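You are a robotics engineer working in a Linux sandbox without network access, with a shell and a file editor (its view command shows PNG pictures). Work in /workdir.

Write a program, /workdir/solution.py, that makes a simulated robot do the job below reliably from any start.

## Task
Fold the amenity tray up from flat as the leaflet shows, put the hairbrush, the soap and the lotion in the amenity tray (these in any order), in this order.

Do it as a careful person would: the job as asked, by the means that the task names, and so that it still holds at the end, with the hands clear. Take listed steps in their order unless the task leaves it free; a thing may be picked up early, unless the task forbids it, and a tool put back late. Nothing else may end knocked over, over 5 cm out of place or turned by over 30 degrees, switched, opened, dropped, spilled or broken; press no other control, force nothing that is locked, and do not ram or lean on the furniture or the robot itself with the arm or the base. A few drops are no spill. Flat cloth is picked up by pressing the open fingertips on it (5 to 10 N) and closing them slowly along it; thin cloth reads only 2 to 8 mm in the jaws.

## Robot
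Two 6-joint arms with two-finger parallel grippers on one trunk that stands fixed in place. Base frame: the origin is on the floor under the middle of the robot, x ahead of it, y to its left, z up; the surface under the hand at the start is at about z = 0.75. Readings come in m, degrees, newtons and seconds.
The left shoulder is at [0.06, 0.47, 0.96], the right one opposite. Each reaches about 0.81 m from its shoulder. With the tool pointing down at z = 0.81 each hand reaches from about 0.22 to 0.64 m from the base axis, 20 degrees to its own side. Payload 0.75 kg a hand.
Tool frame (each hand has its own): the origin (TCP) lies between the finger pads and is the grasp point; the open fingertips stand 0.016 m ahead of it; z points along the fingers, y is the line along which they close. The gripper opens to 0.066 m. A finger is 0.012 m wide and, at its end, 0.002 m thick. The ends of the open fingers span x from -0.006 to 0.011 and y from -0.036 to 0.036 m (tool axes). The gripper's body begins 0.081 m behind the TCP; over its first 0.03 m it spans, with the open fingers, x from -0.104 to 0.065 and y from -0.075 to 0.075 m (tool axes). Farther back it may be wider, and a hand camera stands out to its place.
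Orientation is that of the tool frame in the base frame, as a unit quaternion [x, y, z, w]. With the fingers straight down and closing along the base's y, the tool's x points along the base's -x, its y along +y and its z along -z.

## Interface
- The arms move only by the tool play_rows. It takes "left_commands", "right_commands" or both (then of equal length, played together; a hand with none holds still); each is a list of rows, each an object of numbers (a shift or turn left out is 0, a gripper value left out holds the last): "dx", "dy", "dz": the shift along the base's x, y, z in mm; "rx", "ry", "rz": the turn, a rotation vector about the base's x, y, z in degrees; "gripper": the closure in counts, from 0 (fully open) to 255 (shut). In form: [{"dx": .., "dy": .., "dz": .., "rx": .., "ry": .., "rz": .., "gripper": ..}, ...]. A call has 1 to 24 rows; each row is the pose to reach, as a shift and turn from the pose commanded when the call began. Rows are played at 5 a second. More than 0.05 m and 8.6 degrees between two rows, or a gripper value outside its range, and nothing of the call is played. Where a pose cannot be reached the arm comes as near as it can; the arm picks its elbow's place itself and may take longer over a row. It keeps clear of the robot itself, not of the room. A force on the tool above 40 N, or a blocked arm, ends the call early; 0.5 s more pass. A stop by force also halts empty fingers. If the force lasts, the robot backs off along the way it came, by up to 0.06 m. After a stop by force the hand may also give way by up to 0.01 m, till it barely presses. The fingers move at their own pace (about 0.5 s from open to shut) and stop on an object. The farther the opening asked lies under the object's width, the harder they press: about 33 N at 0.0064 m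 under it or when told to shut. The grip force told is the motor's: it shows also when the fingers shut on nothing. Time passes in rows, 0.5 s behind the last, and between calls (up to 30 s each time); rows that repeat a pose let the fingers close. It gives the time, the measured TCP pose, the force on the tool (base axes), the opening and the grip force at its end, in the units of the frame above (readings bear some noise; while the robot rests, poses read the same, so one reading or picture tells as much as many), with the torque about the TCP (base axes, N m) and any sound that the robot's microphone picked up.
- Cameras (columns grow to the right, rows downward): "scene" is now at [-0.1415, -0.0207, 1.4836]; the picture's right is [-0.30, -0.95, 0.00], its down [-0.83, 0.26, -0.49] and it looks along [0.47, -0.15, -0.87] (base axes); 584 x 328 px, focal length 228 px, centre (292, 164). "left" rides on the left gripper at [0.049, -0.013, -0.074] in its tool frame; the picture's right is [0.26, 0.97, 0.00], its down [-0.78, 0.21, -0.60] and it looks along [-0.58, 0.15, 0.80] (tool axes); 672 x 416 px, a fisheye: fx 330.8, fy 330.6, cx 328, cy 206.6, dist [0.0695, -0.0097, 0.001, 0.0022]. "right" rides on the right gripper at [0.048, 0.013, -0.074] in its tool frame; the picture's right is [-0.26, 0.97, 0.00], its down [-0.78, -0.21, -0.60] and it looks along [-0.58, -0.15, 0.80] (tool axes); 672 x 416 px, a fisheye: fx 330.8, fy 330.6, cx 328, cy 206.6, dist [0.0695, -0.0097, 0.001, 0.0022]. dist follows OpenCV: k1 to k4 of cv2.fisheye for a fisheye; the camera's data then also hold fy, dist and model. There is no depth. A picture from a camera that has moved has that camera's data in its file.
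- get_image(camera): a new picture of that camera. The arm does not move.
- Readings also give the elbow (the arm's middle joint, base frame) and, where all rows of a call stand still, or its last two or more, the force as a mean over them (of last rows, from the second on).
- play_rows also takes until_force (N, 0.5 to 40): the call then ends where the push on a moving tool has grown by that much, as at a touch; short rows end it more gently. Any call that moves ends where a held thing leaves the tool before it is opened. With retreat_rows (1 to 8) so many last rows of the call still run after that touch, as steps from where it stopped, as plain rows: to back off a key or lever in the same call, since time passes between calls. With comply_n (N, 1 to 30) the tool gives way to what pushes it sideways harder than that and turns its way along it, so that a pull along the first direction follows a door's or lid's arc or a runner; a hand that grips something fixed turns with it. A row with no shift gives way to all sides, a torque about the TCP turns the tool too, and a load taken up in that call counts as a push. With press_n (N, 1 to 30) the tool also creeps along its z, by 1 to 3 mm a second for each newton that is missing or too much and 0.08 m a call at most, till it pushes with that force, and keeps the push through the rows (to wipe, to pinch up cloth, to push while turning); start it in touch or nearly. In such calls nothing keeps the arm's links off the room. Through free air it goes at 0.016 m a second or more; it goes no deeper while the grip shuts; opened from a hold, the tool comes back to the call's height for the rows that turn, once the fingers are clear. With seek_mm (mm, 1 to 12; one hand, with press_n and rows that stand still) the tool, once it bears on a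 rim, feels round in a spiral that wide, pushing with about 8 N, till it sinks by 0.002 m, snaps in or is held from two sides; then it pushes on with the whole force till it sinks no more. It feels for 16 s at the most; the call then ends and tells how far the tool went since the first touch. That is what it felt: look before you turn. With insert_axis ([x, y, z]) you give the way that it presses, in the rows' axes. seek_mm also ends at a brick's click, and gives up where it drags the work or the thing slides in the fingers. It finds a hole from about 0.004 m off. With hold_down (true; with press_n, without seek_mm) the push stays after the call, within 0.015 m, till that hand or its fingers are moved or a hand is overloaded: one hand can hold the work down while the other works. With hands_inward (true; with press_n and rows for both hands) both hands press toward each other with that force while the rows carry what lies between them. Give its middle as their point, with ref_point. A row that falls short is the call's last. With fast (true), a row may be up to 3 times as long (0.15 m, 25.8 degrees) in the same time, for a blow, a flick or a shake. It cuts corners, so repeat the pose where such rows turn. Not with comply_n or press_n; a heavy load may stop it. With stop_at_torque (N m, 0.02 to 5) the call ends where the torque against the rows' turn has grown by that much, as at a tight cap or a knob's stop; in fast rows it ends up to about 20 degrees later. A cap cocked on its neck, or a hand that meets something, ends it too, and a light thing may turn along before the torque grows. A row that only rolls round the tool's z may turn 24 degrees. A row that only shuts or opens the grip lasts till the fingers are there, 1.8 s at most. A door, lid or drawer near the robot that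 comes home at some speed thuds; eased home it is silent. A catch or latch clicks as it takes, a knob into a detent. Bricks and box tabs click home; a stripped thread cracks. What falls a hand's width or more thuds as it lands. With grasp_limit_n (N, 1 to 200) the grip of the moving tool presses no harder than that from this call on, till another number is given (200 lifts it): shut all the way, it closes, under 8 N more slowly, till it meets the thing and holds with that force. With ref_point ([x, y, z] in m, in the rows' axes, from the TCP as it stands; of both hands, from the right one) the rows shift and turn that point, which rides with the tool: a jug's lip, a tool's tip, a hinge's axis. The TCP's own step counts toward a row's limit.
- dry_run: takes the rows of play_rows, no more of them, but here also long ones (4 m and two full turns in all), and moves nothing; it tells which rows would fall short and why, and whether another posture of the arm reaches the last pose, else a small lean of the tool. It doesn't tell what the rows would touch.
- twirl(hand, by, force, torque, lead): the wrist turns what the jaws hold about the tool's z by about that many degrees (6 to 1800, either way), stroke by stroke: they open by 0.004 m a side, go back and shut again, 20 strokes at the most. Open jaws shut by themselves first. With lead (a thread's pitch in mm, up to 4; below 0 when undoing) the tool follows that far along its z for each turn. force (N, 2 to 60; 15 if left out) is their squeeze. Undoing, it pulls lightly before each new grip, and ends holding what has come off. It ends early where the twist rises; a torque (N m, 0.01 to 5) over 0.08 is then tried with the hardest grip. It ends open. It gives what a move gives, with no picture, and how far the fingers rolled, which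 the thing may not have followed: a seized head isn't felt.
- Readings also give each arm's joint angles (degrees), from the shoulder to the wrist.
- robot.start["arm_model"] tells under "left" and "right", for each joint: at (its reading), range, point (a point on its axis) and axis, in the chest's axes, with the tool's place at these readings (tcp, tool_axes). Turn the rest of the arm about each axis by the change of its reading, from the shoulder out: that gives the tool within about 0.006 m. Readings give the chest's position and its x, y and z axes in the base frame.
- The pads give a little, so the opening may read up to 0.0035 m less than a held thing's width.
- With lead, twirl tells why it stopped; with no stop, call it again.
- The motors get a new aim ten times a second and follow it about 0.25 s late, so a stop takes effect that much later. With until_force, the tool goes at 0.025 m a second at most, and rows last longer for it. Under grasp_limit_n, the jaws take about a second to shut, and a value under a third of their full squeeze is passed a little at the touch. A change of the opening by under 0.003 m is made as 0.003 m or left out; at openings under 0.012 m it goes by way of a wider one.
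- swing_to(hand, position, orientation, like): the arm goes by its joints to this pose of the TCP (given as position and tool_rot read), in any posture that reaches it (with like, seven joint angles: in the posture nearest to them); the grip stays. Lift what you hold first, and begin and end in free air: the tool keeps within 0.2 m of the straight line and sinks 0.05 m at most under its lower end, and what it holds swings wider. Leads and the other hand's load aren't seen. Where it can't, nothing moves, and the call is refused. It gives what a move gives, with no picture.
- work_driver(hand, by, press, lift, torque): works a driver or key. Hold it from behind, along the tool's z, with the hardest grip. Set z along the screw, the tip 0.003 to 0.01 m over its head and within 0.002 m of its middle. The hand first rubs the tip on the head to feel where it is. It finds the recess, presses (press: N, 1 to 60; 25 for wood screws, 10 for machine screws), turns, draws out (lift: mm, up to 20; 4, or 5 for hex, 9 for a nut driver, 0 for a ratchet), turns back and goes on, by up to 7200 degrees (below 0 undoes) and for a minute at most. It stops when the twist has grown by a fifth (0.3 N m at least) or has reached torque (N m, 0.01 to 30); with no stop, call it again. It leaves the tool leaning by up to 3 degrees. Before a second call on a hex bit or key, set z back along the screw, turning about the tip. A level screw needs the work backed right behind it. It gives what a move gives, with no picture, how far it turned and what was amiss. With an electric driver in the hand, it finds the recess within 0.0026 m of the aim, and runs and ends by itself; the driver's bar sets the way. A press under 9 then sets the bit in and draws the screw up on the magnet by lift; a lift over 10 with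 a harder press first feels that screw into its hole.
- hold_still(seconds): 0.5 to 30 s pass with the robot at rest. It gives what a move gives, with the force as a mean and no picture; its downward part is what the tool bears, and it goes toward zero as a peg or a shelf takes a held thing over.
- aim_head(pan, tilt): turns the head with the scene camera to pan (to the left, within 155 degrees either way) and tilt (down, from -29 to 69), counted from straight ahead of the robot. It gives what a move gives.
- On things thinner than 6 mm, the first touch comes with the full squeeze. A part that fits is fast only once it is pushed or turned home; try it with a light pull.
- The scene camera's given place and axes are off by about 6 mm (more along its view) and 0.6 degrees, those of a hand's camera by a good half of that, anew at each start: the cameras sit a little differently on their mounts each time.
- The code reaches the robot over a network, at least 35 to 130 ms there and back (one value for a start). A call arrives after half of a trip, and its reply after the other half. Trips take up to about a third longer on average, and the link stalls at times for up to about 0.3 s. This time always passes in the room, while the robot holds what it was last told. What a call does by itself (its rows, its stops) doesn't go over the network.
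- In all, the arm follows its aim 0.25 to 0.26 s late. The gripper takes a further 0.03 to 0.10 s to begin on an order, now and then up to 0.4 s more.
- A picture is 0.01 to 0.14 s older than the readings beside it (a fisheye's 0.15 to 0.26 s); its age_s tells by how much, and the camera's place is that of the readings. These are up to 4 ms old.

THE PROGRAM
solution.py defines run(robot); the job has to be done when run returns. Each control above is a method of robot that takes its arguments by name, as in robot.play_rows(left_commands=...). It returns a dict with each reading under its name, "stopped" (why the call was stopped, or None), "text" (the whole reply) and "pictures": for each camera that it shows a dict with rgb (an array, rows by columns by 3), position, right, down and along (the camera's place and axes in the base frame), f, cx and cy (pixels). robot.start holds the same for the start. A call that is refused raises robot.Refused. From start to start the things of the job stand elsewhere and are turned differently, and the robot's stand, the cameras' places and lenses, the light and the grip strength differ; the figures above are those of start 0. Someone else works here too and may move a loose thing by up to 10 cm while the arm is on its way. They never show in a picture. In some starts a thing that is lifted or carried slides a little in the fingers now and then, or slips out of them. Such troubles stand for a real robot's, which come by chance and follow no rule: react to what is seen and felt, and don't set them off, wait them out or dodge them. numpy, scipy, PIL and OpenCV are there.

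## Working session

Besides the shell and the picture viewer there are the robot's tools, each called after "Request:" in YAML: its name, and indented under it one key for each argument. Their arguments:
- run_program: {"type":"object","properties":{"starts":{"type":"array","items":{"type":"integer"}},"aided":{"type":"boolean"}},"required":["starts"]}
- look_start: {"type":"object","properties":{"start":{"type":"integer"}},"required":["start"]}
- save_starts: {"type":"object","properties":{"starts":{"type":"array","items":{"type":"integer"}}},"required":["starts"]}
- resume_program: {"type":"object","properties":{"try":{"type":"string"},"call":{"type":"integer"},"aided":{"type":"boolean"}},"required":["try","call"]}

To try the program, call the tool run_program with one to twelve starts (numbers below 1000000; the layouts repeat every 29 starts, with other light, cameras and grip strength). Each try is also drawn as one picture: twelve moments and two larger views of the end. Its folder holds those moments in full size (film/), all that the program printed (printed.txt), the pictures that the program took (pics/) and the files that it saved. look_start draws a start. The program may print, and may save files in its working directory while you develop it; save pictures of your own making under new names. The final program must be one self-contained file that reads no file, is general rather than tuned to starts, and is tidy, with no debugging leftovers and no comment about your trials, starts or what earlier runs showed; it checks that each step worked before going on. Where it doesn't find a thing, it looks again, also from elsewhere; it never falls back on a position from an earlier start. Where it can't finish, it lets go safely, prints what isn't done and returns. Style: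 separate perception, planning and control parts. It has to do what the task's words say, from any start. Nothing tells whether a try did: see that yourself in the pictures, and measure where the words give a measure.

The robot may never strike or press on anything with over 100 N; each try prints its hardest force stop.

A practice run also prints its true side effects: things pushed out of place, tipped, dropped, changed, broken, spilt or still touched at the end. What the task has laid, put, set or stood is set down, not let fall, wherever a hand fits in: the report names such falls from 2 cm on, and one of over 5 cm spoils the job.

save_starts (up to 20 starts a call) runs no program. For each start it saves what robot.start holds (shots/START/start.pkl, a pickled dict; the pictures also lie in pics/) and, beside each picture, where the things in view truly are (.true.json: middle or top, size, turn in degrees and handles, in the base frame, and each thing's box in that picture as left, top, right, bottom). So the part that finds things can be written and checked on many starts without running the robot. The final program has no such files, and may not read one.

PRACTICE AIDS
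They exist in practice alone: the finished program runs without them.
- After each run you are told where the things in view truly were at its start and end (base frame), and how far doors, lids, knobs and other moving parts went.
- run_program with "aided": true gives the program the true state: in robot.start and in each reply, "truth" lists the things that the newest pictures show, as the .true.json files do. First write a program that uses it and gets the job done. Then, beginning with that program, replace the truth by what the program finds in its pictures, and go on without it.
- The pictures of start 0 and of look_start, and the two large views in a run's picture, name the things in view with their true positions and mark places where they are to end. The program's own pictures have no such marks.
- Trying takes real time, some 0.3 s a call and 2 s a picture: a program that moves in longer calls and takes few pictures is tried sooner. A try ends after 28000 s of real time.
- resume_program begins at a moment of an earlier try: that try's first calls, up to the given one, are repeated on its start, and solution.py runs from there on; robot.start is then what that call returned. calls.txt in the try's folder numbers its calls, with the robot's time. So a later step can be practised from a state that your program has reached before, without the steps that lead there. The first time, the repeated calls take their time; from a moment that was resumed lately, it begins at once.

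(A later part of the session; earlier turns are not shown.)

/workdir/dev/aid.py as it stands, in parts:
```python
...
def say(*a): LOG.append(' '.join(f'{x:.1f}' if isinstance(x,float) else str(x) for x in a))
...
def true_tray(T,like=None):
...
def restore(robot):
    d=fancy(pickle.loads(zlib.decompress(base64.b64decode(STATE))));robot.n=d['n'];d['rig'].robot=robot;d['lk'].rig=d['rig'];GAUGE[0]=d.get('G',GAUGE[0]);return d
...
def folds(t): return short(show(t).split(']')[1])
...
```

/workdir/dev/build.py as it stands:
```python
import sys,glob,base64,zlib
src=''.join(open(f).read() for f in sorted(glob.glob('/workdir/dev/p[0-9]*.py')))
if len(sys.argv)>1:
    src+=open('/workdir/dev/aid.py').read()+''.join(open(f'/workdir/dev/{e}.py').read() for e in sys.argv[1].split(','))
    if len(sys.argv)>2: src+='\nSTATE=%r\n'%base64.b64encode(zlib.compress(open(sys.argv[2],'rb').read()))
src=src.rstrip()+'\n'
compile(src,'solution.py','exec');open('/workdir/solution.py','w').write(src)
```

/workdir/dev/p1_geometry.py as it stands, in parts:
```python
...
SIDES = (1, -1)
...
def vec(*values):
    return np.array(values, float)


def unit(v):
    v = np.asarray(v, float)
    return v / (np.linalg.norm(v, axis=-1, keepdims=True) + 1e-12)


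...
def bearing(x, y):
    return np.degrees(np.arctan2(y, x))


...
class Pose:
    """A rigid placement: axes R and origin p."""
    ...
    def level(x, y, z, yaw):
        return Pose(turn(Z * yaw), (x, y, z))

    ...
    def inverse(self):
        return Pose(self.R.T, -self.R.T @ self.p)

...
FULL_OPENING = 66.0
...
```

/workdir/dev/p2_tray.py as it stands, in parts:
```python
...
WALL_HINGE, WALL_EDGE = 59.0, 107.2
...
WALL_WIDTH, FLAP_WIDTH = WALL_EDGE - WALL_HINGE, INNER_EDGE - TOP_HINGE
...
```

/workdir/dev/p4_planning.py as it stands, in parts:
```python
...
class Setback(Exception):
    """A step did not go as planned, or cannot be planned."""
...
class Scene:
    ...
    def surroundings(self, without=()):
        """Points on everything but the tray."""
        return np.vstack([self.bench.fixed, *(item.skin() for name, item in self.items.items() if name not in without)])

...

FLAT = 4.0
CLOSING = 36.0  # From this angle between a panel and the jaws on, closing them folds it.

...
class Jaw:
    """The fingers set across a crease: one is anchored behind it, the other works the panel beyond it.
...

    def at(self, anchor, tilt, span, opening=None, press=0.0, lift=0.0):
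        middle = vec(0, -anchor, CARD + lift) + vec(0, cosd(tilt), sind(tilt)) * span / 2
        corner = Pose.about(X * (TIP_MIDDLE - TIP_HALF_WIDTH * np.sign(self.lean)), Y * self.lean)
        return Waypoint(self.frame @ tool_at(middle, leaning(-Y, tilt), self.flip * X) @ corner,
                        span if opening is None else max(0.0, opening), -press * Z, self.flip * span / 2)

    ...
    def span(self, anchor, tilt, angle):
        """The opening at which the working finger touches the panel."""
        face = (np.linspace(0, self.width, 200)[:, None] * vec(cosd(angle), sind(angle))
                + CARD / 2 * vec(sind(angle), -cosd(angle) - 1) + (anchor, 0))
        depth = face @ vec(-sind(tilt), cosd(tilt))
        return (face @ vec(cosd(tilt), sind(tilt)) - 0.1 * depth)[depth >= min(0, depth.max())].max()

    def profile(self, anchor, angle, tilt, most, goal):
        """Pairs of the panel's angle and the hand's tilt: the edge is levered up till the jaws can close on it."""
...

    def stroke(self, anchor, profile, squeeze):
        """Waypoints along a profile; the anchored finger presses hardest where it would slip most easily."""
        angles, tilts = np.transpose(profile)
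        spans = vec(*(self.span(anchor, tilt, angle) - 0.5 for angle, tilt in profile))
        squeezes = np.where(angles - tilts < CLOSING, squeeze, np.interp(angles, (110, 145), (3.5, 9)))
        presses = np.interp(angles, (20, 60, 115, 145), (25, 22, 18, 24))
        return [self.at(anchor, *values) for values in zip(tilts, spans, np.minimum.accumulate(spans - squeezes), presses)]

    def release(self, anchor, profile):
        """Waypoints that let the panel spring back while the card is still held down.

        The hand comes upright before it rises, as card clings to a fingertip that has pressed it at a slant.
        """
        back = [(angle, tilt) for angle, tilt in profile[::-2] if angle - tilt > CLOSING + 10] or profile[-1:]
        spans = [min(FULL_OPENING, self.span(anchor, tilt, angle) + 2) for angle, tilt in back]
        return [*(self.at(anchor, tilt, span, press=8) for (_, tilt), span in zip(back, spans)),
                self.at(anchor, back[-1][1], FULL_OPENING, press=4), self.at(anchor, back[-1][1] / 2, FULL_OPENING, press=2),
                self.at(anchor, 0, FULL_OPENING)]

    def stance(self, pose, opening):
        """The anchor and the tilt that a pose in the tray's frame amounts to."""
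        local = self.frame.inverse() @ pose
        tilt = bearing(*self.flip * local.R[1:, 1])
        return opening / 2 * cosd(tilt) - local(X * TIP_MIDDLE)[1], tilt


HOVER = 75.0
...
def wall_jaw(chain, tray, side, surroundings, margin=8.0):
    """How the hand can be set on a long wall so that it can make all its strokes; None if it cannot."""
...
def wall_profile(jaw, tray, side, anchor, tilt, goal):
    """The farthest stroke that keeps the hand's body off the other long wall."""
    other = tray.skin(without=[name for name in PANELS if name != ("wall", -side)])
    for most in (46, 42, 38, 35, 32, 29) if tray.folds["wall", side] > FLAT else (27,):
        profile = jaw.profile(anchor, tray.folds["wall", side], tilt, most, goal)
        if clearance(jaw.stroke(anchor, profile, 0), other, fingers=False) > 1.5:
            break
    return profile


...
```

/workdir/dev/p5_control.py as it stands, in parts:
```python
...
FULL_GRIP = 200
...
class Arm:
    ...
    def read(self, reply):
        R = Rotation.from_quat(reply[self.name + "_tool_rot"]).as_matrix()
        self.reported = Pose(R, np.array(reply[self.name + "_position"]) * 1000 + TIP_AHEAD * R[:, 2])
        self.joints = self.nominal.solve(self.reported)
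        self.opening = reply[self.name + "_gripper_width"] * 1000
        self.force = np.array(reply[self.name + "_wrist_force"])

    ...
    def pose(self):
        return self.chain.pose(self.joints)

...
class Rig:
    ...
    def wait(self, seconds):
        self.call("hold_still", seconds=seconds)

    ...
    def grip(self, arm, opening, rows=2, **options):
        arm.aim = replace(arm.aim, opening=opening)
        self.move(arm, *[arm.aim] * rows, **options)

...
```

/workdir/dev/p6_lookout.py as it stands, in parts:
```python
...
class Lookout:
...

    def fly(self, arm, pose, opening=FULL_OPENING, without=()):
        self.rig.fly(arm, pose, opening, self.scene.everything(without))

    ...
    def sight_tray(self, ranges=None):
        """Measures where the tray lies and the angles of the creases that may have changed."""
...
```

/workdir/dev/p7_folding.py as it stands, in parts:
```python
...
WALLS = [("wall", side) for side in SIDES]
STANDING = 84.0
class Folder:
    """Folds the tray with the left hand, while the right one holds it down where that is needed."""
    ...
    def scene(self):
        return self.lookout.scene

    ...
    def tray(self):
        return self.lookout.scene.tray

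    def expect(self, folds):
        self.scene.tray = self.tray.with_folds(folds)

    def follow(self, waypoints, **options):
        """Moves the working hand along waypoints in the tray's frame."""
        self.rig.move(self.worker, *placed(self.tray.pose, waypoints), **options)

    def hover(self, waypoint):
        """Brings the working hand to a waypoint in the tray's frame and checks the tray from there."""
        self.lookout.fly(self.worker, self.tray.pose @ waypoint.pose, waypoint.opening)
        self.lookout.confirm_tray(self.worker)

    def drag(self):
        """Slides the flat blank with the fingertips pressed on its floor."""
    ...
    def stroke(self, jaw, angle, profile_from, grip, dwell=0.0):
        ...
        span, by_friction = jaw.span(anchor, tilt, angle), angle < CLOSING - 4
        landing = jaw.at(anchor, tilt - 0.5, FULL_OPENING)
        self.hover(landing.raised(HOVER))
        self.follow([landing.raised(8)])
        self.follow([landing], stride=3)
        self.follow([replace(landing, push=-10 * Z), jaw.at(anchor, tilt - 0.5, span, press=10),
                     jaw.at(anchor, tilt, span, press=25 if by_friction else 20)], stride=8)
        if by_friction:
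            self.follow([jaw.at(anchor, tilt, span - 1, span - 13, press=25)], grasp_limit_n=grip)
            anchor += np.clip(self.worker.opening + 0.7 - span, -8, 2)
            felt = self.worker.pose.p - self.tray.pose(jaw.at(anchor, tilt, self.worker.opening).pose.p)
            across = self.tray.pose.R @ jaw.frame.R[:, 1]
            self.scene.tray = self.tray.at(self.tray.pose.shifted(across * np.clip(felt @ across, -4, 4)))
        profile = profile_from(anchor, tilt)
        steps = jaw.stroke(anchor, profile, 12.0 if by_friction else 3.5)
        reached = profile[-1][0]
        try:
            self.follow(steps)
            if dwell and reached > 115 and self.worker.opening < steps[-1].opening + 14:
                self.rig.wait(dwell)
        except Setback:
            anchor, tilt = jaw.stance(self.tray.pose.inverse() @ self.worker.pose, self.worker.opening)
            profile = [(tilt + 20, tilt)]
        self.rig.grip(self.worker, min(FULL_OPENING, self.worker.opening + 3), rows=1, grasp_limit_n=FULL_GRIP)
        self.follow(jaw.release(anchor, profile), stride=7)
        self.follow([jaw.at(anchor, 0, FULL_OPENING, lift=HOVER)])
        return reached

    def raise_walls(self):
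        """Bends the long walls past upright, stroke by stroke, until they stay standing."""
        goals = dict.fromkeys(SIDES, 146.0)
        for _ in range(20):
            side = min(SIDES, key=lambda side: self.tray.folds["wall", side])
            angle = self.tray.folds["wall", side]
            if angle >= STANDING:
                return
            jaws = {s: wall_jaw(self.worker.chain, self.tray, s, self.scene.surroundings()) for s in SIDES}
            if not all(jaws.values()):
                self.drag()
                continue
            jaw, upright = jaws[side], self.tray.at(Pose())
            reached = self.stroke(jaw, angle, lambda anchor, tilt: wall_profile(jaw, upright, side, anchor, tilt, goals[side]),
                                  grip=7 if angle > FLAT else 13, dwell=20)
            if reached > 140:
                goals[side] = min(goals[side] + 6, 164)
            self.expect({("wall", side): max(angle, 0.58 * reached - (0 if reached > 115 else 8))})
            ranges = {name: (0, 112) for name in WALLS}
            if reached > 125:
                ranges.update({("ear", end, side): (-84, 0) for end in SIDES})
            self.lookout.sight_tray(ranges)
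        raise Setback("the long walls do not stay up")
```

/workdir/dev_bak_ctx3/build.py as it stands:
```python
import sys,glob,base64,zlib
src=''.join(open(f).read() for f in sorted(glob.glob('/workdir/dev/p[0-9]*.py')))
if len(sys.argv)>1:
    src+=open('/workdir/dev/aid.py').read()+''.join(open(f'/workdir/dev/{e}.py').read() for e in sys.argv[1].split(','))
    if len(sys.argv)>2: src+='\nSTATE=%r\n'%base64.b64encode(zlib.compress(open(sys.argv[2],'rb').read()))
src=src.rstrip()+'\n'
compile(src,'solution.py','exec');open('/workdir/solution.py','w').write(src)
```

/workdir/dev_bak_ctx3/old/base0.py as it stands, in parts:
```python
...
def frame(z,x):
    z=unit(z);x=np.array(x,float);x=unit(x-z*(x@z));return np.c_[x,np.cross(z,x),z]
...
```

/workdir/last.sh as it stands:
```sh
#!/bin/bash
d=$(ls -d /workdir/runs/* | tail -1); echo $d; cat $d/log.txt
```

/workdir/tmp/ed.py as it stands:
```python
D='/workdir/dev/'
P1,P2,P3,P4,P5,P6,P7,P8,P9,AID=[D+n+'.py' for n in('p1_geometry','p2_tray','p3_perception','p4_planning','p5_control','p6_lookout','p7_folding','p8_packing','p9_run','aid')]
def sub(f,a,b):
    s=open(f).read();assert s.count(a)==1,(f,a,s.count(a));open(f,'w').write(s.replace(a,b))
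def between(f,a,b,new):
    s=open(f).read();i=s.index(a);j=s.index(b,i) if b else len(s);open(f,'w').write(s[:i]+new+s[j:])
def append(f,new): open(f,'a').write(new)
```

```bash
cd /workdir && ./last.sh | cut -c1-150 | grep -B5 "from -[0-9]\|from 0.0" | grep -v "^--" | grep -v "^#.*sight" | head -36; ./last.sh | cut -c1-150 | grep confirm
```

```text
#86 confirm 0.000 err [-1.  -0.4] -0.1
  #89 tip -1,79,2 e -1,3,1 F -1,8,31 w 62.3/63 G 0 W 0,0 slid 1,0 
  #90 tip -1,78,2 e -1,2,1 F -1,8,31 w 58.5/50 G 12 W 0,0 slid 1,1 
  #91 tip -1,71,13 e -1,-3,-2 F -1,-1,19 w 44.7/45 G 0 W 0,0 slid 1,2 
  #92 tip -1,70,14 e -1,-3,-2 F 0,-2,18 w 44.5/44 G 0 W 0,0 slid 1,2 
#95 stroke at [ 0. 59.] 0 from 0.0 to 36.0
#104 confirm 0.000 err [-0.5  0.8] -0.2
  #107 tip 59,-76,3 e -1,-0,1 F 1,-3,25 w 63.1/63 G 1 W 0,0 slid 1,-1 
  #108 tip 59,-76,3 e -1,-1,1 F 0,-2,24 w 62.4/50 G 11 W 0,0 slid 1,-1 
  #109 tip 59,-68,14 e -1,4,-2 F -0,3,24 w 48.9/48 G 0 W 0,0 slid 1,-1 
  #110 tip 59,-67,15 e -1,4,-2 F 0,1,23 w 48.7/48 G 0 W 0,0 slid 1,-1 
#113 stroke at [ 60. -59.] 0 from -2.3 to 35.8
#122 confirm 0.000 err [-0.7  0.4] 0.2
  #125 tip 61,-77,2 e 1,-1,1 F 1,-4,23 w 65.7/63 G 0 W 0,0 slid 1,-0 
  #126 tip 61,-76,2 e 1,-0,1 F 2,-3,23 w 62.2/50 G 12 W 0,0 slid 1,-0 
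  #127 tip 61,-68,14 e 1,4,-2 F 1,1,24 w 48.6/48 G 0 W 0,0 slid 1,-1 
  #128 tip 61,-67,15 e 1,4,-2 F 1,2,22 w 48.4/48 G 0 W 0,0 slid 1,-1 
#131 stroke at [ 60. -59.] 0 from -2.4 to 35.7
#140 confirm 0.000 err [-0.9  0.7] -0.1
  #143 tip 0,-77,3 e 0,-1,1 F 1,-3,22 w 63.1/63 G 0 W 0,0 slid 1,-1 
  #144 tip 0,-76,3 e 0,-1,1 F 1,-2,23 w 61.9/50 G 13 W 0,0 slid 1,-1 
  #145 tip -0,-73,17 e -0,-2,1 F 3,-7,16 w 54.9/48 G 7 W 0,33 slid 1,1 
  #146 tip -0,-69,15 e -0,2,-2 F 1,-2,19 w 46.1/47 G 0 W 0,11 slid 1,1 
#149 stroke at [  0. -59.] 10 from -2.0 to 35.9
#158 confirm 0.000 err [-0.9 -0.7] -0.1
  #161 tip -0,80,2 e -0,5,1 F -2,6,30 w 62.4/63 G 0 W 0,11 slid 1,1 
  #162 tip 0,78,2 e 0,3,1 F -2,5,31 w 57.8/50 G 11 W 0,11 slid 1,1 
  #163 tip 0,70,13 e 0,-4,-2 F 1,-4,20 w 43.8/44 G 0 W 9,11 slid 1,1 
  #164 tip 0,70,14 e 0,-4,-2 F 0,-2,18 w 43.7/44 G 0 W 9,11 slid 1,1 
#167 stroke at [ 0. 59.] 0 from -0.3 to 35.2
#86 confirm 0.000 err [-1.  -0.4] -0.1
#104 confirm 0.000 err [-0.5  0.8] -0.2
#122 confirm 0.000 err [-0.7  0.4] 0.2
#140 confirm 0.000 err [-0.9  0.7] -0.1
#158 confirm 0.000 err [-0.9 -0.7] -0.1
#176 confirm 0.000 err [-1.  -0.5] -0.1
#194 confirm 0.000 err [-0.8 -1. ] 0.6
#212 confirm 0.000 err [-0.8  0.8] 0.3
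```

```bash
cd /workdir && cat > dev/e2.py <<'EOF'
def experiment(robot):
    d=restore(robot);rig,lk=d['rig'],d['lk'];fo=Folder(rig,lk);L=rig.left
    for side,station in((1,0),(-1,60)):
      j=wall_jaw(L.chain,fo.tray,side,fo.scene.surroundings());jaw=Jaw(Pose.level(station,side*WALL_HINGE,0,90-90*side),j.flip,WALL_WIDTH)
      tt=lambda:true_tray(TRUTH,fo.tray.pose);th=lambda:tt().folds['wall',side];J=lambda v:jaw.frame.R.T@fo.tray.pose.R.T@np.array(v)
      fo.hover(jaw.at(14.6,-2,66,lift=HOVER))
      for G,t0,lean in((13,-2.5,0),(17,-2.5,0),(21,-2.5,0),(8,-2.5,0),(13,-3.2,0),(17,-3.2,0),(13,-2.5,10),(13,-2.5,-10),(17,-2.5,5)):
        a=14.6;jaw.lean=lean;fo.scene.tray=fo.tray.at(tt().pose)
        fo.follow([jaw.at(a,t0-0.5,66,lift=8)]);fo.follow([jaw.at(a,t0-0.5,66)],stride=3);sp=jaw.span(a,t0,0)
        fo.follow([jaw.at(a,t0-0.5,66,press=10),jaw.at(a,t0-0.5,sp,press=10),jaw.at(a,t0,sp,press=25)],stride=8);p0=tt().pose
        s=f'{side} G {G} t {t0} l {lean}: th0 {th():.1f} sh {J(rig.reply["left_moment"])[0]/L.force[2]/0.033:.1f} w {L.opening:.1f}'
        fo.follow([jaw.at(a,t0,sp-1,sp-16,press=25)],grasp_limit_n=G);a+=L.opening+0.7-sp
        def st(): l=jaw.stance(fo.tray.pose.inverse()@L.pose,L.opening);return f' | {th():.1f} w {L.opening:.1f} G {rig.reply["left_grasp_force"]:.0f} F {J(L.force)[1]:.0f},{L.force[2]:.0f} t {l[1]:.1f}'
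        s+=st();pr=jaw.profile(a,0,t0,16,0);ws=[replace(w,opening=sp-16) for w in jaw.stroke(a,pr,12)]
        for part in (ws[:3],ws[3:5],ws[5:]):
            fo.follow(part);s+=st()
            if th()<2: break
        rig.grip(L,min(66,L.opening+3),rows=1,grasp_limit_n=200);bent=th()>2
        fo.follow([jaw.at(a,10,66,press=4),jaw.at(a,10,66,lift=10)]+([jaw.at(30,0,66,lift=20),jaw.at(30,0,66),jaw.at(30,-1,66,press=15),jaw.at(30,0,66)] if bent else [])+[jaw.at(30,0,66,lift=10)],stride=12);say(s)
EOF
python3 dev/build.py e2 runs/058_start0/cp83.pkl
```

```text
(no output)
```

Request:
resume_program:
  try: "runs/058_start0"
  call: 83
  aided: true

```text
start 0: the program ran to its end; ended at 207 s after 20 calls; force stops 1, the hardest at 45 N; side effects: amenity is still touched; picture: runs/067_start0/film.png
truly, at the start (base frame, m): amenity tray middle [0.47, 0.234, 0.751], turned -136.0 degrees; hairbrush middle [0.452, -0.265, 0.768], turned 112.0 degrees; amenity tray inside top [0.473, 0.231, 0.753], turned -136.0 degrees; soap middle [0.39, -0.333, 0.769], turned 112.0 degrees; lotion middle [0.357, -0.25, 0.795], turned 112.0 degrees; amenity tray right front ear middle [0.327, 0.208, 0.751], turned to 0.0 degrees (shut 90.0, open 0.0); amenity tray right outer wall middle [0.382, 0.148, 0.751], turned to 0.0 degrees (shut 90.0, open 0.0); amenity tray right wall top middle [0.363, 0.129, 0.751], turned to -0.0 degrees (shut 90.0, open 0.0); amenity tray right inner wall middle [0.344, 0.111, 0.751], turned to -0.0 degrees (shut 90.0, open 0.0); amenity tray front wall middle [0.412, 0.293, 0.751], turned to -0.0 degrees (shut 90.0, open 0.0); amenity tray right back ear middle [0.441, 0.091, 0.751], turned to -0.0 degrees (shut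 90.0, open 0.0); amenity tray back wall middle [0.528, 0.174, 0.751], turned to -0.0 degrees (shut 90.0, open 0.0); toiletries board middle [0.408, -0.283, 0.754], turned 112.0 degrees; amenity tray left front ear middle [0.499, 0.377, 0.751], turned to -0.0 degrees (shut 90.0, open 0.0); amenity tray left outer wall middle [0.558, 0.319, 0.751], turned to 0.0 degrees (shut 90.0, open 0.0); folding leaflet middle [0.635, -0.217, 0.883], turned -89.0 degrees
truly, at the end (base frame, m): amenity tray middle [0.44, 0.252, 0.751], turned -135.0 degrees; hairbrush middle [0.452, -0.265, 0.768], turned 112.0 degrees; amenity tray inside top [0.443, 0.249, 0.753], turned -135.0 degrees; soap middle [0.39, -0.333, 0.769], turned 112.0 degrees; lotion middle [0.357, -0.25, 0.795], turned 112.0 degrees; amenity tray front wall middle [0.382, 0.311, 0.754], turned to 5.7 degrees (shut 90.0, open 0.0); amenity tray left front ear middle [0.468, 0.395, 0.754], turned to 0.1 degrees (shut 90.0, open 0.0); amenity tray right front ear middle [0.297, 0.225, 0.754], turned to 0.1 degrees (shut 90.0, open 0.0); amenity tray left outer wall middle [0.527, 0.338, 0.752], turned to 0.1 degrees (shut 90.0, open 0.0); amenity tray right outer wall middle [0.353, 0.166, 0.752], turned to 0.1 degrees (shut 90.0, open 0.0); amenity tray back wall middle [0.498, 0.193, 0.752], turned to 0.0 degrees (shut 90.0, open 0.0); amenity tray left wall top middle [0.546, 0.358, 0.752], turned to -0.0 degrees (shut 90.0, open 0.0); left desk drawer middle [0.466, 0.285, 0.628], slid to 0.0 (shut 0.0, open 0.36); amenity tray right wall top middle [0.333, 0.147, 0.752], turned to 0.0 degrees (shut 90.0, open 0.0); amenity tray left inner wall middle [0.566, 0.376, 0.752], turned to -0.0 degrees (shut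 90.0, open 0.0); amenity tray right inner wall middle [0.314, 0.128, 0.752], turned to -0.0 degrees (shut 90.0, open 0.0)
truly, parts that move: amenity tray right front ear turns from 90 (shut) to 0 (open) degrees: 0 at the start, 0 to 0.1 on the way, 0.1 at the end; amenity tray right outer wall turns from 90 (shut) to 0 (open) degrees: 0 at the start, 0 to 0.1 on the way, 0.1 at the end; amenity tray right wall top turns from 90 (shut) to 0 (open) degrees: -0 at the start, -0 to -0 on the way, 0 at the end; amenity tray right inner wall turns from 90 (shut) to 0 (open) degrees: -0 at the start, -0 to -0 on the way, -0 at the end; amenity tray front wall turns from 90 (shut) to 0 (open) degrees: -0 at the start, -0 to 24.4 on the way, 5.7 at the end; amenity tray right back ear turns from 90 (shut) to 0 (open) degrees: -0 at the start, -0 to -0 on the way, 0 at the end; amenity tray back wall turns from 90 (shut) to 0 (open) degrees: -0 at the start, -0 to -0 on the way, 0 at the end; amenity tray left front ear turns from 90 (shut) to 0 (open) degrees: -0 at the start, -0 to 0.1 on the way, 0.1 at the end
```

```bash
cd /workdir && ./last.sh | cut -c1-200 | head -40
```

```text
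/workdir/runs/067_start0
1 G 13 t -2.5 l 0: th0 0.0 sh -0.9 w 62.3 | 0.4 w 58.8 G 12 F 7,32 t 178.3 | 5.4 w 58.7 G 12 F 2,24 t -177.7 | 11.6 w 58.2 G 11 F 3,25 t -172.8 | 3.0 w 49.1 G 0 F -2,21 t -164.5
  #103 stopped in row 1 (left hand): the force on the tool passed its limit at 45 N (the readings are from after the stop); the commanded pose is now the measured one >> stopped in row 1 (left hand): 
Traceback (most recent call last):
  File "solution.py", line 1824, in run
    try: experiment(spy)
         ~~~~~~~~~~^^^^^
  File "solution.py", line 1892, in experiment
    rig.grip(L,min(66,L.opening+3),rows=1,grasp_limit_n=200);bent=th()>2
    ~~~~~~~~^^^^^^^^^^^^^^^^^^^^^^^^^^^^^^^^^^^^^^^^^^^^^^^^
  File "solution.py", line 1502, in grip
    self.move(arm, *[arm.aim] * rows, **options)
    ~~~~~~~~~^^^^^^^^^^^^^^^^^^^^^^^^^^^^^^^^^^^
  File "solution.py", line 1498, in move
    self.call("play_rows", **{arm.name + "_commands": arm.rows_for(steps[start:start + MAX_ROWS])}, **options)
    ~~~~~~~~~^^^^^^^^^^^^^^^^^^^^^^^^^^^^^^^^^^^^^^^^^^^^^^^^^^^^^^^^^^^^^^^^^^^^^^^^^^^^^^^^^^^^^^^^^^^^^^^^^
  File "solution.py", line 1478, in call
    raise (Slip if "left the tool" in stop else Setback)(f"a move was stopped ({stop})")
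<run_path>.Setback: a move was stopped (stopped in row 1 (left hand): the force on the tool passed its limit at 45 N (the readings are from after the stop); the commanded pose is now the measured one)

calls 103 real 54.6
```

```bash
cd /workdir && cat > tmp/e.py <<'EOF'
exec(open('/workdir/tmp/ed.py').read())
sub(P4,"bearing(*self.flip * local.R[1:, 1])","bearing(*-self.flip * local.R[1:, 1])")
sub(P7,"        self.rig.grip(self.worker, min(FULL_OPENING, self.worker.opening + 3), rows=1, grasp_limit_n=FULL_GRIP)\n","        self.rig.ease(self.worker, 8.0)\n")
sub(P5,"    def fly(self",'''    def ease(self, arm, press):
        """Takes the squeeze off the fingers and, at the same moment, most of the push off the hand."""
        arm.aim = replace(arm.aim, push=unit(arm.aim.push) * press)
        self.grip(arm, min(FULL_OPENING, arm.opening + 1.5), rows=1, grasp_limit_n=FULL_GRIP)

    def fly(self''')
sub('/workdir/dev/e2.py',"rig.grip(L,min(66,L.opening+3),rows=1,grasp_limit_n=200)","rig.ease(L,8)")
EOF
python3 tmp/e.py; python3 dev/build.py e2 runs/058_start0/cp83.pkl
```

```text
(no output)
```

Request:
resume_program:
  try: "runs/058_start0"
  call: 83
  aided: true

```text
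start 0: the program ran to its end; ended at 249 s after 43 calls; force stops 1, the hardest at 40 N; side effects: amenity is still touched; amenity front is still touched; picture: runs/068_start0/film.png
truly, at the start (base frame, m): amenity tray middle [0.47, 0.234, 0.751], turned -136.0 degrees; hairbrush middle [0.452, -0.265, 0.768], turned 112.0 degrees; amenity tray inside top [0.473, 0.231, 0.753], turned -136.0 degrees; soap middle [0.39, -0.333, 0.769], turned 112.0 degrees; lotion middle [0.357, -0.25, 0.795], turned 112.0 degrees; amenity tray right front ear middle [0.327, 0.208, 0.751], turned to 0.0 degrees (shut 90.0, open 0.0); amenity tray right outer wall middle [0.382, 0.148, 0.751], turned to 0.0 degrees (shut 90.0, open 0.0); amenity tray right wall top middle [0.363, 0.129, 0.751], turned to -0.0 degrees (shut 90.0, open 0.0); amenity tray right inner wall middle [0.344, 0.111, 0.751], turned to -0.0 degrees (shut 90.0, open 0.0); amenity tray front wall middle [0.412, 0.293, 0.751], turned to -0.0 degrees (shut 90.0, open 0.0); amenity tray right back ear middle [0.441, 0.091, 0.751], turned to -0.0 degrees (shut 90.0, open 0.0); amenity tray back wall middle [0.528, 0.174, 0.751], turned to -0.0 degrees (shut 90.0, open 0.0); toiletries board middle [0.408, -0.283, 0.754], turned 112.0 degrees; amenity tray left front ear middle [0.499, 0.377, 0.751], turned to -0.0 degrees (shut 90.0, open 0.0); amenity tray left outer wall middle [0.558, 0.319, 0.751], turned to 0.0 degrees (shut 90.0, open 0.0); folding leaflet middle [0.635, -0.217, 0.883], turned -89.0 degrees
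truly, at the end (base frame, m): amenity tray middle [0.447, 0.248, 0.758], turned -136.0 degrees; hairbrush middle [0.452, -0.265, 0.768], turned 112.0 degrees; amenity tray inside top [0.45, 0.245, 0.76], turned -136.0 degrees; soap middle [0.39, -0.333, 0.769], turned 112.0 degrees; lotion middle [0.357, -0.25, 0.795], turned 112.0 degrees; amenity tray front wall middle [0.39, 0.308, 0.752], turned to 6.3 degrees (shut 90.0, open 0.0); amenity tray left front ear middle [0.478, 0.39, 0.752], turned to 0.2 degrees (shut 90.0, open 0.0); amenity tray right front ear middle [0.304, 0.223, 0.752], turned to 0.3 degrees (shut 90.0, open 0.0); amenity tray left outer wall middle [0.535, 0.332, 0.758], turned to 0.5 degrees (shut 90.0, open 0.0); amenity tray right outer wall middle [0.358, 0.163, 0.758], turned to 0.5 degrees (shut 90.0, open 0.0); amenity tray back wall middle [0.504, 0.188, 0.767], turned to 0.0 degrees (shut 90.0, open 0.0); left desk drawer middle [0.466, 0.285, 0.628], slid to 0.0 (shut 0.0, open 0.36); amenity tray left wall top middle [0.555, 0.351, 0.759], turned to -0.0 degrees (shut 90.0, open 0.0); amenity tray right wall top middle [0.339, 0.144, 0.759], turned to -0.0 degrees (shut 90.0, open 0.0); amenity tray left inner wall middle [0.575, 0.37, 0.759], turned to -0.0 degrees (shut 90.0, open 0.0); amenity tray right inner wall middle [0.319, 0.126, 0.759], turned to -0.0 degrees (shut 90.0, open 0.0)
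truly, parts that move: amenity tray right front ear turns from 90 (shut) to 0 (open) degrees: 0 at the start, 0 to 0.3 on the way, 0.3 at the end; amenity tray right outer wall turns from 90 (shut) to 0 (open) degrees: 0 at the start, 0 to 0.5 on the way, 0.5 at the end; amenity tray right wall top turns from 90 (shut) to 0 (open) degrees: -0 at the start, -0 to -0 on the way, -0 at the end; amenity tray right inner wall turns from 90 (shut) to 0 (open) degrees: -0 at the start, -0 to -0 on the way, -0 at the end; amenity tray front wall turns from 90 (shut) to 0 (open) degrees: -0 at the start, -0 to 28.6 on the way, 6.3 at the end; amenity tray right back ear turns from 90 (shut) to 0 (open) degrees: -0 at the start, -0 to -0 on the way, 0 at the end; amenity tray back wall turns from 90 (shut) to 0 (open) degrees: -0 at the start, -0 to -0 on the way, 0 at the end; amenity tray left front ear turns from 90 (shut) to 0 (open) degrees: -0 at the start, -0 to 0.2 on the way, 0.2 at the end
```

```bash
cd /workdir && ./last.sh | cut -c1-200 | head -30
```

```text
/workdir/runs/068_start0
1 G 13 t -2.5 l 0: th0 0.0 sh -0.9 w 62.3 | 0.4 w 58.8 G 12 F 7,32 t -1.6 | 5.8 w 58.7 G 12 F 3,27 t 2.6 | 11.6 w 58.4 G 11 F 4,26 t 7.3 | 0.0 w 49.3 G 0 F -1,22 t 15.3
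1 G 17 t -2.5 l 0: th0 0.0 sh -1.1 w 62.4 | 0.4 w 59.4 G 16 F 5,29 t -1.9 | 5.9 w 59.2 G 15 F 3,25 t 2.4 | 12.3 w 58.8 G 16 F 2,23 t 7.5 | 22.7 w 58.0 G 15 F 5,25 t 15.9
1 G 21 t -2.5 l 0: th0 4.6 sh -0.9 w 62.4 | 4.9 w 58.9 G 18 F 6,32 t -1.8 | 10.3 w 58.7 G 17 F 4,26 t 2.4 | 16.7 w 58.2 G 19 F 4,28 t 7.4 | 24.0 w 49.8 G 11 F 4,26 t 16.7
1 G 8 t -2.5 l 0: th0 6.1 sh -1.0 w 62.4 | 6.1 w 58.0 G 9 F 7,30 t -2.1 | 11.7 w 57.8 G 8 F 4,26 t 2.3 | 17.8 w 57.4 G 8 F 2,24 t 7.1 | 28.4 w 56.4 G 8 F 4,25 t 15.9
  #126 stopped in row 1 (left hand): the force on the tool passed its limit at 40 N (the readings are from after the stop); the commanded pose is now the measured one >> stopped in row 1 (left hand): 
ng+0.7-sp
    ~~~~~~~~~^^^^^^^^^^^^^^^^^^^^^^^^^^^^^^^^^^^^^^^^^^^^^^^^^^^^
  File "solution.py", line 1876, in follow
    if not VERBOSE[0] or len(ws)<=VERBOSE[0]: _follow(s,ws,**k);return VERBOSE[0] and s.worker.aim.push.any() and detail(s)
                                              ~~~~~~~^^^^^^^^^^
  File "solution.py", line 1681, in follow
    self.rig.move(self.worker, *placed(self.tray.pose, waypoints), **options)
    ~~~~~~~~~~~~~^^^^^^^^^^^^^^^^^^^^^^^^^^^^^^^^^^^^^^^^^^^^^^^^^^^^^^^^^^^^
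  File "solution.py", line 1498, in move
    self.call("play_rows", **{arm.name + "_commands": arm.rows_for(steps[start:start + MAX_ROWS])}, **options)
    ~~~~~~~~~^^^^^^^^^^^^^^^^^^^^^^^^^^^^^^^^^^^^^^^^^^^^^^^^^^^^^^^^^^^^^^^^^^^^^^^^^^^^^^^^^^^^^^^^^^^^^^^^^
  File "solution.py", line 1478, in call
    raise (Slip if "left the tool" in stop else Setback)(f"a move was stopped ({stop})")
<run_path>.Setback: a move was stopped (stopped in row 1 (left hand): the force on the tool passed its limit at 40 N (the readings are from after the stop); the commanded pose is now the measured one)

calls 126 real 118.8
```

```bash
cd /workdir && cat > tmp/e.py <<'EOF'
exec(open('/workdir/tmp/ed.py').read())
between(P7,"    def stroke(self","    def raise_walls",'''    def take_edge(self, jaw, angle, grip):
        """Sets the fingers across a crease and, with a grip, on the panel's edge; gives their anchor and tilt."""
        anchor, tilt = jaw.anchor(angle), np.interp(angle, (10, 25), (-2.5, 0))
        span = jaw.span(anchor, tilt, angle)
        self.hover(jaw.at(anchor, tilt, FULL_OPENING, lift=HOVER))
        self.follow([jaw.at(anchor, tilt, FULL_OPENING, lift=8)])
        self.follow([jaw.at(anchor, tilt, FULL_OPENING, lift=0.7), *[jaw.at(anchor, tilt, span, lift=0.7)] * 2,
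                     jaw.at(anchor, tilt, span, press=16)], stride=3.5)
        self.follow([jaw.at(anchor, tilt, span, press=26 if grip else 20)], stride=5)
        if grip:
            self.follow([jaw.at(anchor, tilt, span - 1, span - 15, press=26, grip=grip)], grasp_limit_n=grip)
            anchor += np.clip(self.worker.opening + 0.7 - span, -8, 2)
            felt, _ = jaw.stance(self.tray.pose.inverse() @ self.worker.pose, self.worker.opening)
            self.scene.tray = self.tray.at(self.tray.pose @ Pose(p=jaw.frame.R[:, 1] * np.clip(anchor - felt, -4, 4)))
        return anchor, tilt

    def stroke(self, jaw, angle, profile_from, grip, dwell=0.0):
        """Works a panel up once; gives the angle that it was taken to."""
        anchor, tilt = self.take_edge(jaw, angle, grip)
        profile = profile_from(anchor, tilt)
        steps, reached = jaw.stroke(anchor, profile, grip), profile[-1][0]
        try:
            self.follow(steps)
            if dwell and reached > 115 and self.worker.opening < steps[-1].opening + 14:
                self.rig.wait(dwell)
        except Setback:
            anchor, tilt = jaw.stance(self.tray.pose.inverse() @ self.worker.pose, self.worker.opening)
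            profile = [(tilt + 20, tilt)]
        self.rig.ease(self.worker, 8.0)
        self.follow(jaw.release(anchor, profile), stride=7)
        self.follow([jaw.at(anchor, 0, FULL_OPENING, lift=HOVER)])
        return reached

''')
between(P7,"    def raise_walls",None,'''    def raise_walls(self):
        """Bends the long walls past upright, stroke by stroke, until they stay standing."""
        goals, misses = dict.fromkeys(SIDES, 146.0), 0
        for _ in range(24):
            side = min(SIDES, key=lambda side: self.tray.folds["wall", side])
            angle = max(0.0, self.tray.folds["wall", side])
            if angle >= STANDING:
                return
            jaws = {s: wall_jaw(self.worker.chain, self.tray, s, self.scene.surroundings()) for s in SIDES}
            if not all(jaws.values()):
                self.drag()
                continue
            jaw, upright = jaws[side], self.tray.at(Pose())
            grip = np.interp(angle, (2, 12), (17, 7)) + 2 * (misses % 4) if angle < CLOSING - 4 else 0.0
            reached = self.stroke(jaw, angle, lambda anchor, tilt: wall_profile(jaw, upright, side, anchor, tilt, goals[side]),
                                  grip, dwell=20)
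            if reached > 140:
                goals[side] = min(goals[side] + 6, 164)
            self.expect({("wall", side): max(angle, 0.58 * reached - (0 if reached > 115 else 8))})
            ranges = {name: (0, 112) for name in WALLS}
            if reached > 125:
                ranges.update({("ear", end, side): (-84, 0) for end in SIDES})
            self.lookout.sight_tray(ranges)
            misses = misses + 1 if self.tray.folds["wall", side] < angle + 4 else 0
        raise Setback("the long walls do not stay up")
''')
sub(P4,"opening=None, press=0.0, lift=0.0):\n","opening=None, press=0.0, lift=0.0, grip=0.0):\n        \"\"\"The arm takes over as much of the grip's force as would make the anchored finger slip.\"\"\"\n        push = self.frame.R @ vec(0, -max(0.0, grip - press / 2), -press)\n")
sub(P4,"max(0.0, opening), -press * Z, self.flip * span / 2)","max(0.0, opening), push, self.flip * span / 2)")
between(P4,"    def stroke(self, anchor","    def release(",'''    def stroke(self, anchor, profile, grip):
        """Waypoints along a profile; with a grip, the fingers keep to the edge with that force while they lever it."""
        angles, tilts = np.transpose(profile)
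        spans = vec(*(self.span(anchor, tilt, angle) - 0.5 for angle, tilt in profile))
        squeezes = np.where((angles - tilts < CLOSING) & (grip > 0), 14, np.interp(angles, (110, 145), (3.5, 9)))
        presses = np.interp(angles, (20, 60, 115, 145), (27, 22, 18, 24))
        return [self.at(anchor, *values, grip=grip)
                for values in zip(tilts, spans, np.minimum.accumulate(spans - squeezes), presses)]

''')
sub(P4,'profile = jaw.profile(anchor, tray.folds["wall", side], tilt, most, goal)','profile = jaw.profile(anchor, angle, tilt, most, goal)')
sub(P4,'    for most in (46, 42, 38, 35, 32, 29) if tray.folds["wall", side] > FLAT else (27,):','    angle = max(0.0, tray.folds["wall", side])\n    for most in (46, 42, 38, 35, 32, 29) if angle > 6 else (27,):')
sub(P4,"FLAT = 4.0\n","")
sub(P7,"grasp_limit_n=grip)","grasp_limit_n=float(grip))")
EOF
python3 tmp/e.py; python3 dev/build.py e1 runs/058_start0/cp83.pkl
```

```text
(no output)
```

Request:
resume_program:
  try: "runs/058_start0"
  call: 83
  aided: true

```text
start 0: the program ran to its end; ended at 596 s after 203 calls; force stops 4, the hardest at 59 N; side effects: none; picture: runs/069_start0/film.png
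truly, at the start (base frame, m): amenity tray middle [0.47, 0.234, 0.751], turned -136.0 degrees; hairbrush middle [0.452, -0.265, 0.768], turned 112.0 degrees; amenity tray inside top [0.473, 0.231, 0.753], turned -136.0 degrees; soap middle [0.39, -0.333, 0.769], turned 112.0 degrees; lotion middle [0.357, -0.25, 0.795], turned 112.0 degrees; amenity tray right front ear middle [0.327, 0.208, 0.751], turned to 0.0 degrees (shut 90.0, open 0.0); amenity tray right outer wall middle [0.382, 0.148, 0.751], turned to 0.0 degrees (shut 90.0, open 0.0); amenity tray right wall top middle [0.363, 0.129, 0.751], turned to -0.0 degrees (shut 90.0, open 0.0); amenity tray right inner wall middle [0.344, 0.111, 0.751], turned to -0.0 degrees (shut 90.0, open 0.0); amenity tray front wall middle [0.412, 0.293, 0.751], turned to -0.0 degrees (shut 90.0, open 0.0); amenity tray right back ear middle [0.441, 0.091, 0.751], turned to -0.0 degrees (shut 90.0, open 0.0); amenity tray back wall middle [0.528, 0.174, 0.751], turned to -0.0 degrees (shut 90.0, open 0.0); toiletries board middle [0.408, -0.283, 0.754], turned 112.0 degrees; amenity tray left front ear middle [0.499, 0.377, 0.751], turned to -0.0 degrees (shut 90.0, open 0.0); amenity tray left outer wall middle [0.558, 0.319, 0.751], turned to 0.0 degrees (shut 90.0, open 0.0); folding leaflet middle [0.635, -0.217, 0.883], turned -89.0 degrees
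truly, at the end (base frame, m): amenity tray middle [0.381, 0.317, 0.751], turned -133.0 degrees; hairbrush middle [0.452, -0.265, 0.768], turned 112.0 degrees; amenity tray inside top [0.384, 0.315, 0.753], turned -133.0 degrees; soap middle [0.39, -0.333, 0.769], turned 112.0 degrees; lotion middle [0.357, -0.25, 0.795], turned 112.0 degrees; amenity tray right front ear middle [0.252, 0.273, 0.774], turned to -0.0 degrees (shut 90.0, open 0.0); amenity tray right back ear middle [0.347, 0.184, 0.773], turned to -0.0 degrees (shut 90.0, open 0.0); amenity tray right outer wall middle [0.298, 0.228, 0.752], turned to 0.1 degrees (shut 90.0, open 0.0); amenity tray front wall middle [0.334, 0.362, 0.775], turned to 76.0 degrees (shut 90.0, open 0.0); amenity tray back wall middle [0.43, 0.272, 0.775], turned to 72.9 degrees (shut 90.0, open 0.0); amenity tray right wall top middle [0.279, 0.208, 0.752], turned to -0.0 degrees (shut 90.0, open 0.0); amenity tray right inner wall middle [0.261, 0.188, 0.752], turned to -0.0 degrees (shut 90.0, open 0.0); amenity tray left front ear middle [0.417, 0.449, 0.774], turned to -0.0 degrees (shut 90.0, open 0.0); amenity tray left back ear middle [0.512, 0.36, 0.773], turned to 0.0 degrees (shut 90.0, open 0.0); amenity tray left outer wall middle [0.465, 0.407, 0.752], turned to 0.3 degrees (shut 90.0, open 0.0); amenity tray left wall top middle [0.484, 0.427, 0.752], turned to -0.1 degrees (shut 90.0, open 0.0)
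truly, parts that move: amenity tray right front ear turns from 90 (shut) to 0 (open) degrees: 0 at the start, 0 to 0 on the way, -0 at the end; amenity tray right outer wall turns from 90 (shut) to 0 (open) degrees: 0 at the start, 0 to 0.7 on the way, 0.1 at the end; amenity tray right wall top turns from 90 (shut) to 0 (open) degrees: -0 at the start, -0 to -0 on the way, -0 at the end; amenity tray right inner wall turns from 90 (shut) to 0 (open) degrees: -0 at the start, -0 to -0 on the way, -0 at the end; amenity tray front wall turns from 90 (shut) to 0 (open) degrees: -0 at the start, -0 to 128.3 on the way, 76 at the end; amenity tray right back ear turns from 90 (shut) to 0 (open) degrees: -0 at the start, -0 to -0 on the way, -0 at the end; amenity tray back wall turns from 90 (shut) to 0 (open) degrees: -0 at the start, -0 to 124.2 on the way, 72.9 at the end; amenity tray left front ear turns from 90 (shut) to 0 (open) degrees: -0 at the start, -0.1 to -0 on the way, -0 at the end
```

```bash
cd /workdir && ./last.sh | cut -c1-140 | grep -v confirm | head -90
```

```text
/workdir/runs/069_start0
  #88 tip -1,76,2 e -1,0,0 F -1,5,19 w 62.6/63 G 0 W 0,0 slid 1,-1 
  #89 tip -1,76,2 e -1,0,0 F -0,5,27 w 62.4/63 G 0 W 0,0 slid 1,-1 
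  #90 tip -0,75,2 e -0,0,0 F -2,8,31 w 61.0/48 G 16 W 0,0 slid 1,-0 
  #91 tip -0,75,15 e -0,3,-0 F -3,10,26 w 52.6/45 G 13 W 33,0 slid 1,0 
  #92 tip -0,74,14 e -0,2,-2 F -2,8,23 w 44.2/44 G 0 W 12,0 slid 1,-2 
#95 stroke at [ 0. 59.] 0 from 0.0 to 37.5
#101 sight 0.000 err [-1.  -0.6] -0.1 T [456.2 246.7 44.1] W 12,0 |  W 12,-2
  #106 tip 60,-77,2 e 0,-1,1 F 1,-4,17 w 62.6/63 G 0 W 12,0 slid 1,-0 
  #107 tip 60,-77,2 e 0,-1,1 F 1,-2,30 w 62.6/63 G 0 W 12,0 slid 1,-0 
  #108 tip 60,-76,2 e 0,-1,1 F 2,-8,23 w 60.8/48 G 16 W 12,0 slid 1,-0 
  #109 tip 60,-68,13 e -0,4,-2 F 1,-5,21 w 45.1/45 G 0 W 12,9 slid 1,1 
  #110 tip 60,-68,14 e -0,4,-2 F 2,-4,22 w 45.2/44 G 0 W 12,9 slid 1,1 
#113 stroke at [ 60. -59.] 0 from 0.0 to 37.4
#119 sight 0.000 err [-0.9 -0.3] -0.0 T [455.3 248.8 44.6] W 12,9 |  W 12,6
  #124 tip 62,-75,3 e 2,-0,1 F 1,-3,19 w 61.9/62 G 1 W 12,9 slid 0,-0 
  #125 tip 62,-75,3 e 2,0,1 F 2,-1,28 w 61.7/62 G 0 W 12,9 slid 0,-0 
  #126 tip 62,-75,3 e 2,-0,1 F 1,-3,22 w 61.2/47 G 12 W 12,9 slid 0,0 
  #127 tip 61,-72,16 e 1,-1,1 F 3,-7,18 w 54.2/44 G 8 W 12,42 slid 0,1 
  #128 tip 59,-64,22 e -1,-2,-0 F 2,-8,19 w 44.1/39 G 12 W 12,53 slid -2,11 
#131 stroke at [ 60. -59.] 0 from 6.4 to 68.6
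#137 sight 0.000 err [-0.1  0.2] -0.1 T [443.6 256.7 45.4] W 12,22 |  W 13,19
  #143 tip -60,73,3 e 0,-1,0 F -1,3,19 w 61.9/61 G 0 W 12,22 slid 1,-1 
  #144 tip -60,73,3 e 0,-1,0 F -2,4,29 w 61.9/61 G 0 W 12,22 slid 1,-1 
  #145 tip -60,73,3 e 0,-0,0 F 1,4,28 w 61.5/46 G 9 W 12,22 slid 1,-1 
  #146 tip -60,68,17 e 0,-0,1 F 0,3,25 w 57.0/43 G 6 W 48,22 slid 1,-1 
  #147 tip -60,60,23 e -0,0,1 F -1,3,20 w 50.5/37 G 7 W 74,22 slid 1,-1 
#150 stroke at [-60.  59.] 10 from 13.1 to 77.0
#156 sight 0.000 err [ 0.1 -0.2] -0.1 T [446.8 253.4 45.8] W 36,22 |  W 39,20
  #161 tip 0,-72,4 e 0,0,0 F 1,-3,18 w 60.8/61 G 1 W 36,23 slid 0,-1 
  #162 tip 0,-72,4 e 0,0,0 F 1,1,29 w 60.8/61 G 0 W 36,23 slid 0,-1 
  #163 tip 0,-72,4 e 0,0,0 F -0,1,26 w 60.2/46 G 8 W 36,23 slid 0,-0 
  #164 tip 0,-66,16 e -0,-0,0 F 2,-1,20 w 52.6/40 G 6 W 36,61 slid 0,-1 
  #165 tip -0,-61,22 e -0,-6,4 F 2,-7,18 w 43.5/35 G 7 W 36,84 slid 0,-0 
  #166 tip 0,-59,22 e -0,-13,14 F 1,-9,24 w 43.3/6 G 6 W 36,88 slid 0,-0 
#169 stroke at [  0. -59.] 10 from 19.6 to 130.0
#175 sight 0.000 err [-0.2  0.3] -0.1 T [435.4 264.6 47.6] W 36,49 |  W 41,52 +(e 0,-3 o 0,0,0) -(e 0,2 o 0,0,0)
  #180 tip -30,64,3 e 0,1,0 F 0,4,18 w 59.6/60 G 0 W 36,49 slid 2,-2 
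  #181 tip -30,64,3 e 0,1,0 F -1,7,25 w 59.4/60 G 0 W 36,49 slid 2,-2 
  #182 tip -30,56,9 e 0,1,0 F -0,4,22 w 41.4/41 G 0 W 76,49 slid 2,-2 
  #183 tip -30,45,10 e 0,2,-1 F -1,6,17 w 17.4/19 G 0 W 120,49 slid 2,-3 
  #184 tip -29,45,8 e 1,4,-1 F -1,7,21 w 12.7/13 G 1 W 127,49 slid 2,-3 
  #187 tip -30,60,3 e -0,-0,0 F 1,-4,4 w 51.9/53 G 0 W 76,49 slid 2,-9 
  #188 tip -31,67,3 e -1,1,0 F 0,-4,-1 w 65.8/66 G 0 W 76,49 slid 1,-9 
#189 stroke at [-30.  59.] 0 from 40.8 to 129.3
#195 sight 0.000 err [0.1 0.8] -0.3 T [441.5 258.5 48.0] W 76,49 |  W 81,49 +(e -1,-3 o 0,0,0) -(e 2,2 o 0,0,0)
  #200 tip -0,-61,5 e -0,-2,1 F 1,-3,16 w 59.8/59 G 0 W 76,49 slid 1,-1 
  #201 tip -0,-61,5 e -0,-2,1 F 1,-3,20 w 59.8/59 G 0 W 76,49 slid 1,-1 
  #202 tip -1,-50,13 e -1,0,0 F 2,-5,16 w 41.0/42 G 0 W 76,93 slid 1,-1 
  #203 tip -1,-42,10 e -1,-2,0 F 1,-7,13 w 19.3/19 G 4 W 76,120 slid -0,4 
  #206 tip 0,-56,4 e 0,4,0 F -2,6,10 w 61.5/61 G 1 W 76,71 slid 1,18 
  #207 tip 1,-61,4 e 1,1,0 F -0,5,1 w 65.9/66 G 0 W 76,71 slid 2,16 
#208 stroke at [  0. -59.] 10 from 48.9 to 125.0
#214 sight 0.000 err [-1.   0.2] -0.1 T [428.6 271.8 47.2] W 76,71 |  W 80,75 +(e -1,-3 o 0,0,0) -(e 2,2 o 0,0,0)
  #219 tip -2,-44,4 e -2,0,0 F -1,1,18 w 48.9/49 G 0 W 76,71 slid 1,4 
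  #220 tip -1,-44,4 e -2,-0,0 F -0,1,22 w 49.1/49 G 1 W 76,71 slid 1,4 
  #221 tip -2,-34,12 e -2,1,-0 F 1,1,17 w 33.0/34 G 1 W 76,114 slid 1,4 
  #222 stopped in row 8 (left hand): the force on the tool passed its limit at 54 N (the readings are from after the stop); the commanded po
#225 stroke at [  0. -59.] 10 from 75.0 to 146.0
#232 sight 0.000 err [-0.8  1. ] -0.2 T [406.2 295.9 45.7] W 76,71 |  W 81,75 +(e -1,-4 o 0,0,0) -(e 2,1 o 0,0,0)
  #237 tip -1,-44,4 e -2,0,1 F -1,-1,19 w 50.0/49 G 0 W 76,71 slid 1,4 
  #238 tip -1,-43,5 e -1,0,1 F -1,0,23 w 49.8/49 G 0 W 76,71 slid 1,4 
  #239 tip -1,-34,12 e -1,1,-0 F -1,2,18 w 32.9/33 G 1 W 76,116 slid 1,4 
  #240 stopped in row 7 (left hand): the force on the tool passed its limit at 54 N (the readings are from after the stop); the commanded po
#243 stroke at [  0. -59.] 10 from 75.0 to 152.0
#250 sight 0.000 err [-1.   0.4] -0.1 T [398.7 306.3 45.3] W 76,71 |  W 80,76 +(e -1,-3 o 0,0,0) -(e 2,1 o 0,0,0)
  #255 tip 59,-43,4 e -1,0,1 F -0,-2,17 w 49.1/49 G 0 W 76,71 slid -0,3 
  #256 tip 59,-43,4 e -1,0,1 F -0,-3,23 w 49.1/49 G 0 W 76,71 slid -0,3 
  #257 tip 59,-35,11 e -1,1,-0 F -0,1,19 w 33.0/33 G 1 W 76,116 slid -0,3 
  #258 stopped in row 10 (left hand): the force on the tool passed its limit at 54 N (the readings are from after the stop); the commanded p
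#261 stroke at [ 60. -59.] 0 from 76.0 to 158.0
#268 sight 0.000 err [-1.1  0.5] -0.2 T [392.2 314.4 47.6] W 76,73 |  W 81,77 +(e -1,-3 o 0,0,0) -(e 2,1 o 0,0,0)
  #273 tip -1,-43,4 e -1,-0,0 F 1,-2,16 w 47.2/47 G 0 W 76,73 slid 1,4 
  #274 tip -1,-43,4 e -1,-0,0 F 1,-2,20 w 47.2/47 G 0 W 76,73 slid 1,4 
  #275 tip -1,-35,12 e -1,0,0 F 1,-1,16 w 33.3/32 G 0 W 76,114 slid 1,4 
  #276 stopped in row 7 (left hand): the force on the tool passed its limit at 59 N (the readings are from after the stop); the commanded po
#279 stroke at [  0. -59.] 10 from 77.4 to 164.0
#286 sight 0.000 err [-0.5  0.3] -0.0 T [387.8 320.8 47.2] W 76,73 |  W 80,78 +(e -1,-4 o 0,0,0) -(e 2,1 o 0,0,0)
Traceback (most recent call last):
  File "solution.py", line 1835, in run
    try: experiment(spy)
         ~~~~~~~~~~^^^^^
  File "solution.py", line 1894, in experiment
    fo.raise_walls();checkpoint(rig,lk=lk)
    ~~~~~~~~~~~~~~^^
  File "solution.py", line 1751, in raise_walls
    reached = self.stroke(jaw, angle, lambda anchor, tilt: wall_profile(jaw, upright, side, anchor, tilt, goals[side]),
  File "solution.py", line 1891, in limited
    if n[0]>11: raise Setback('enough')
```

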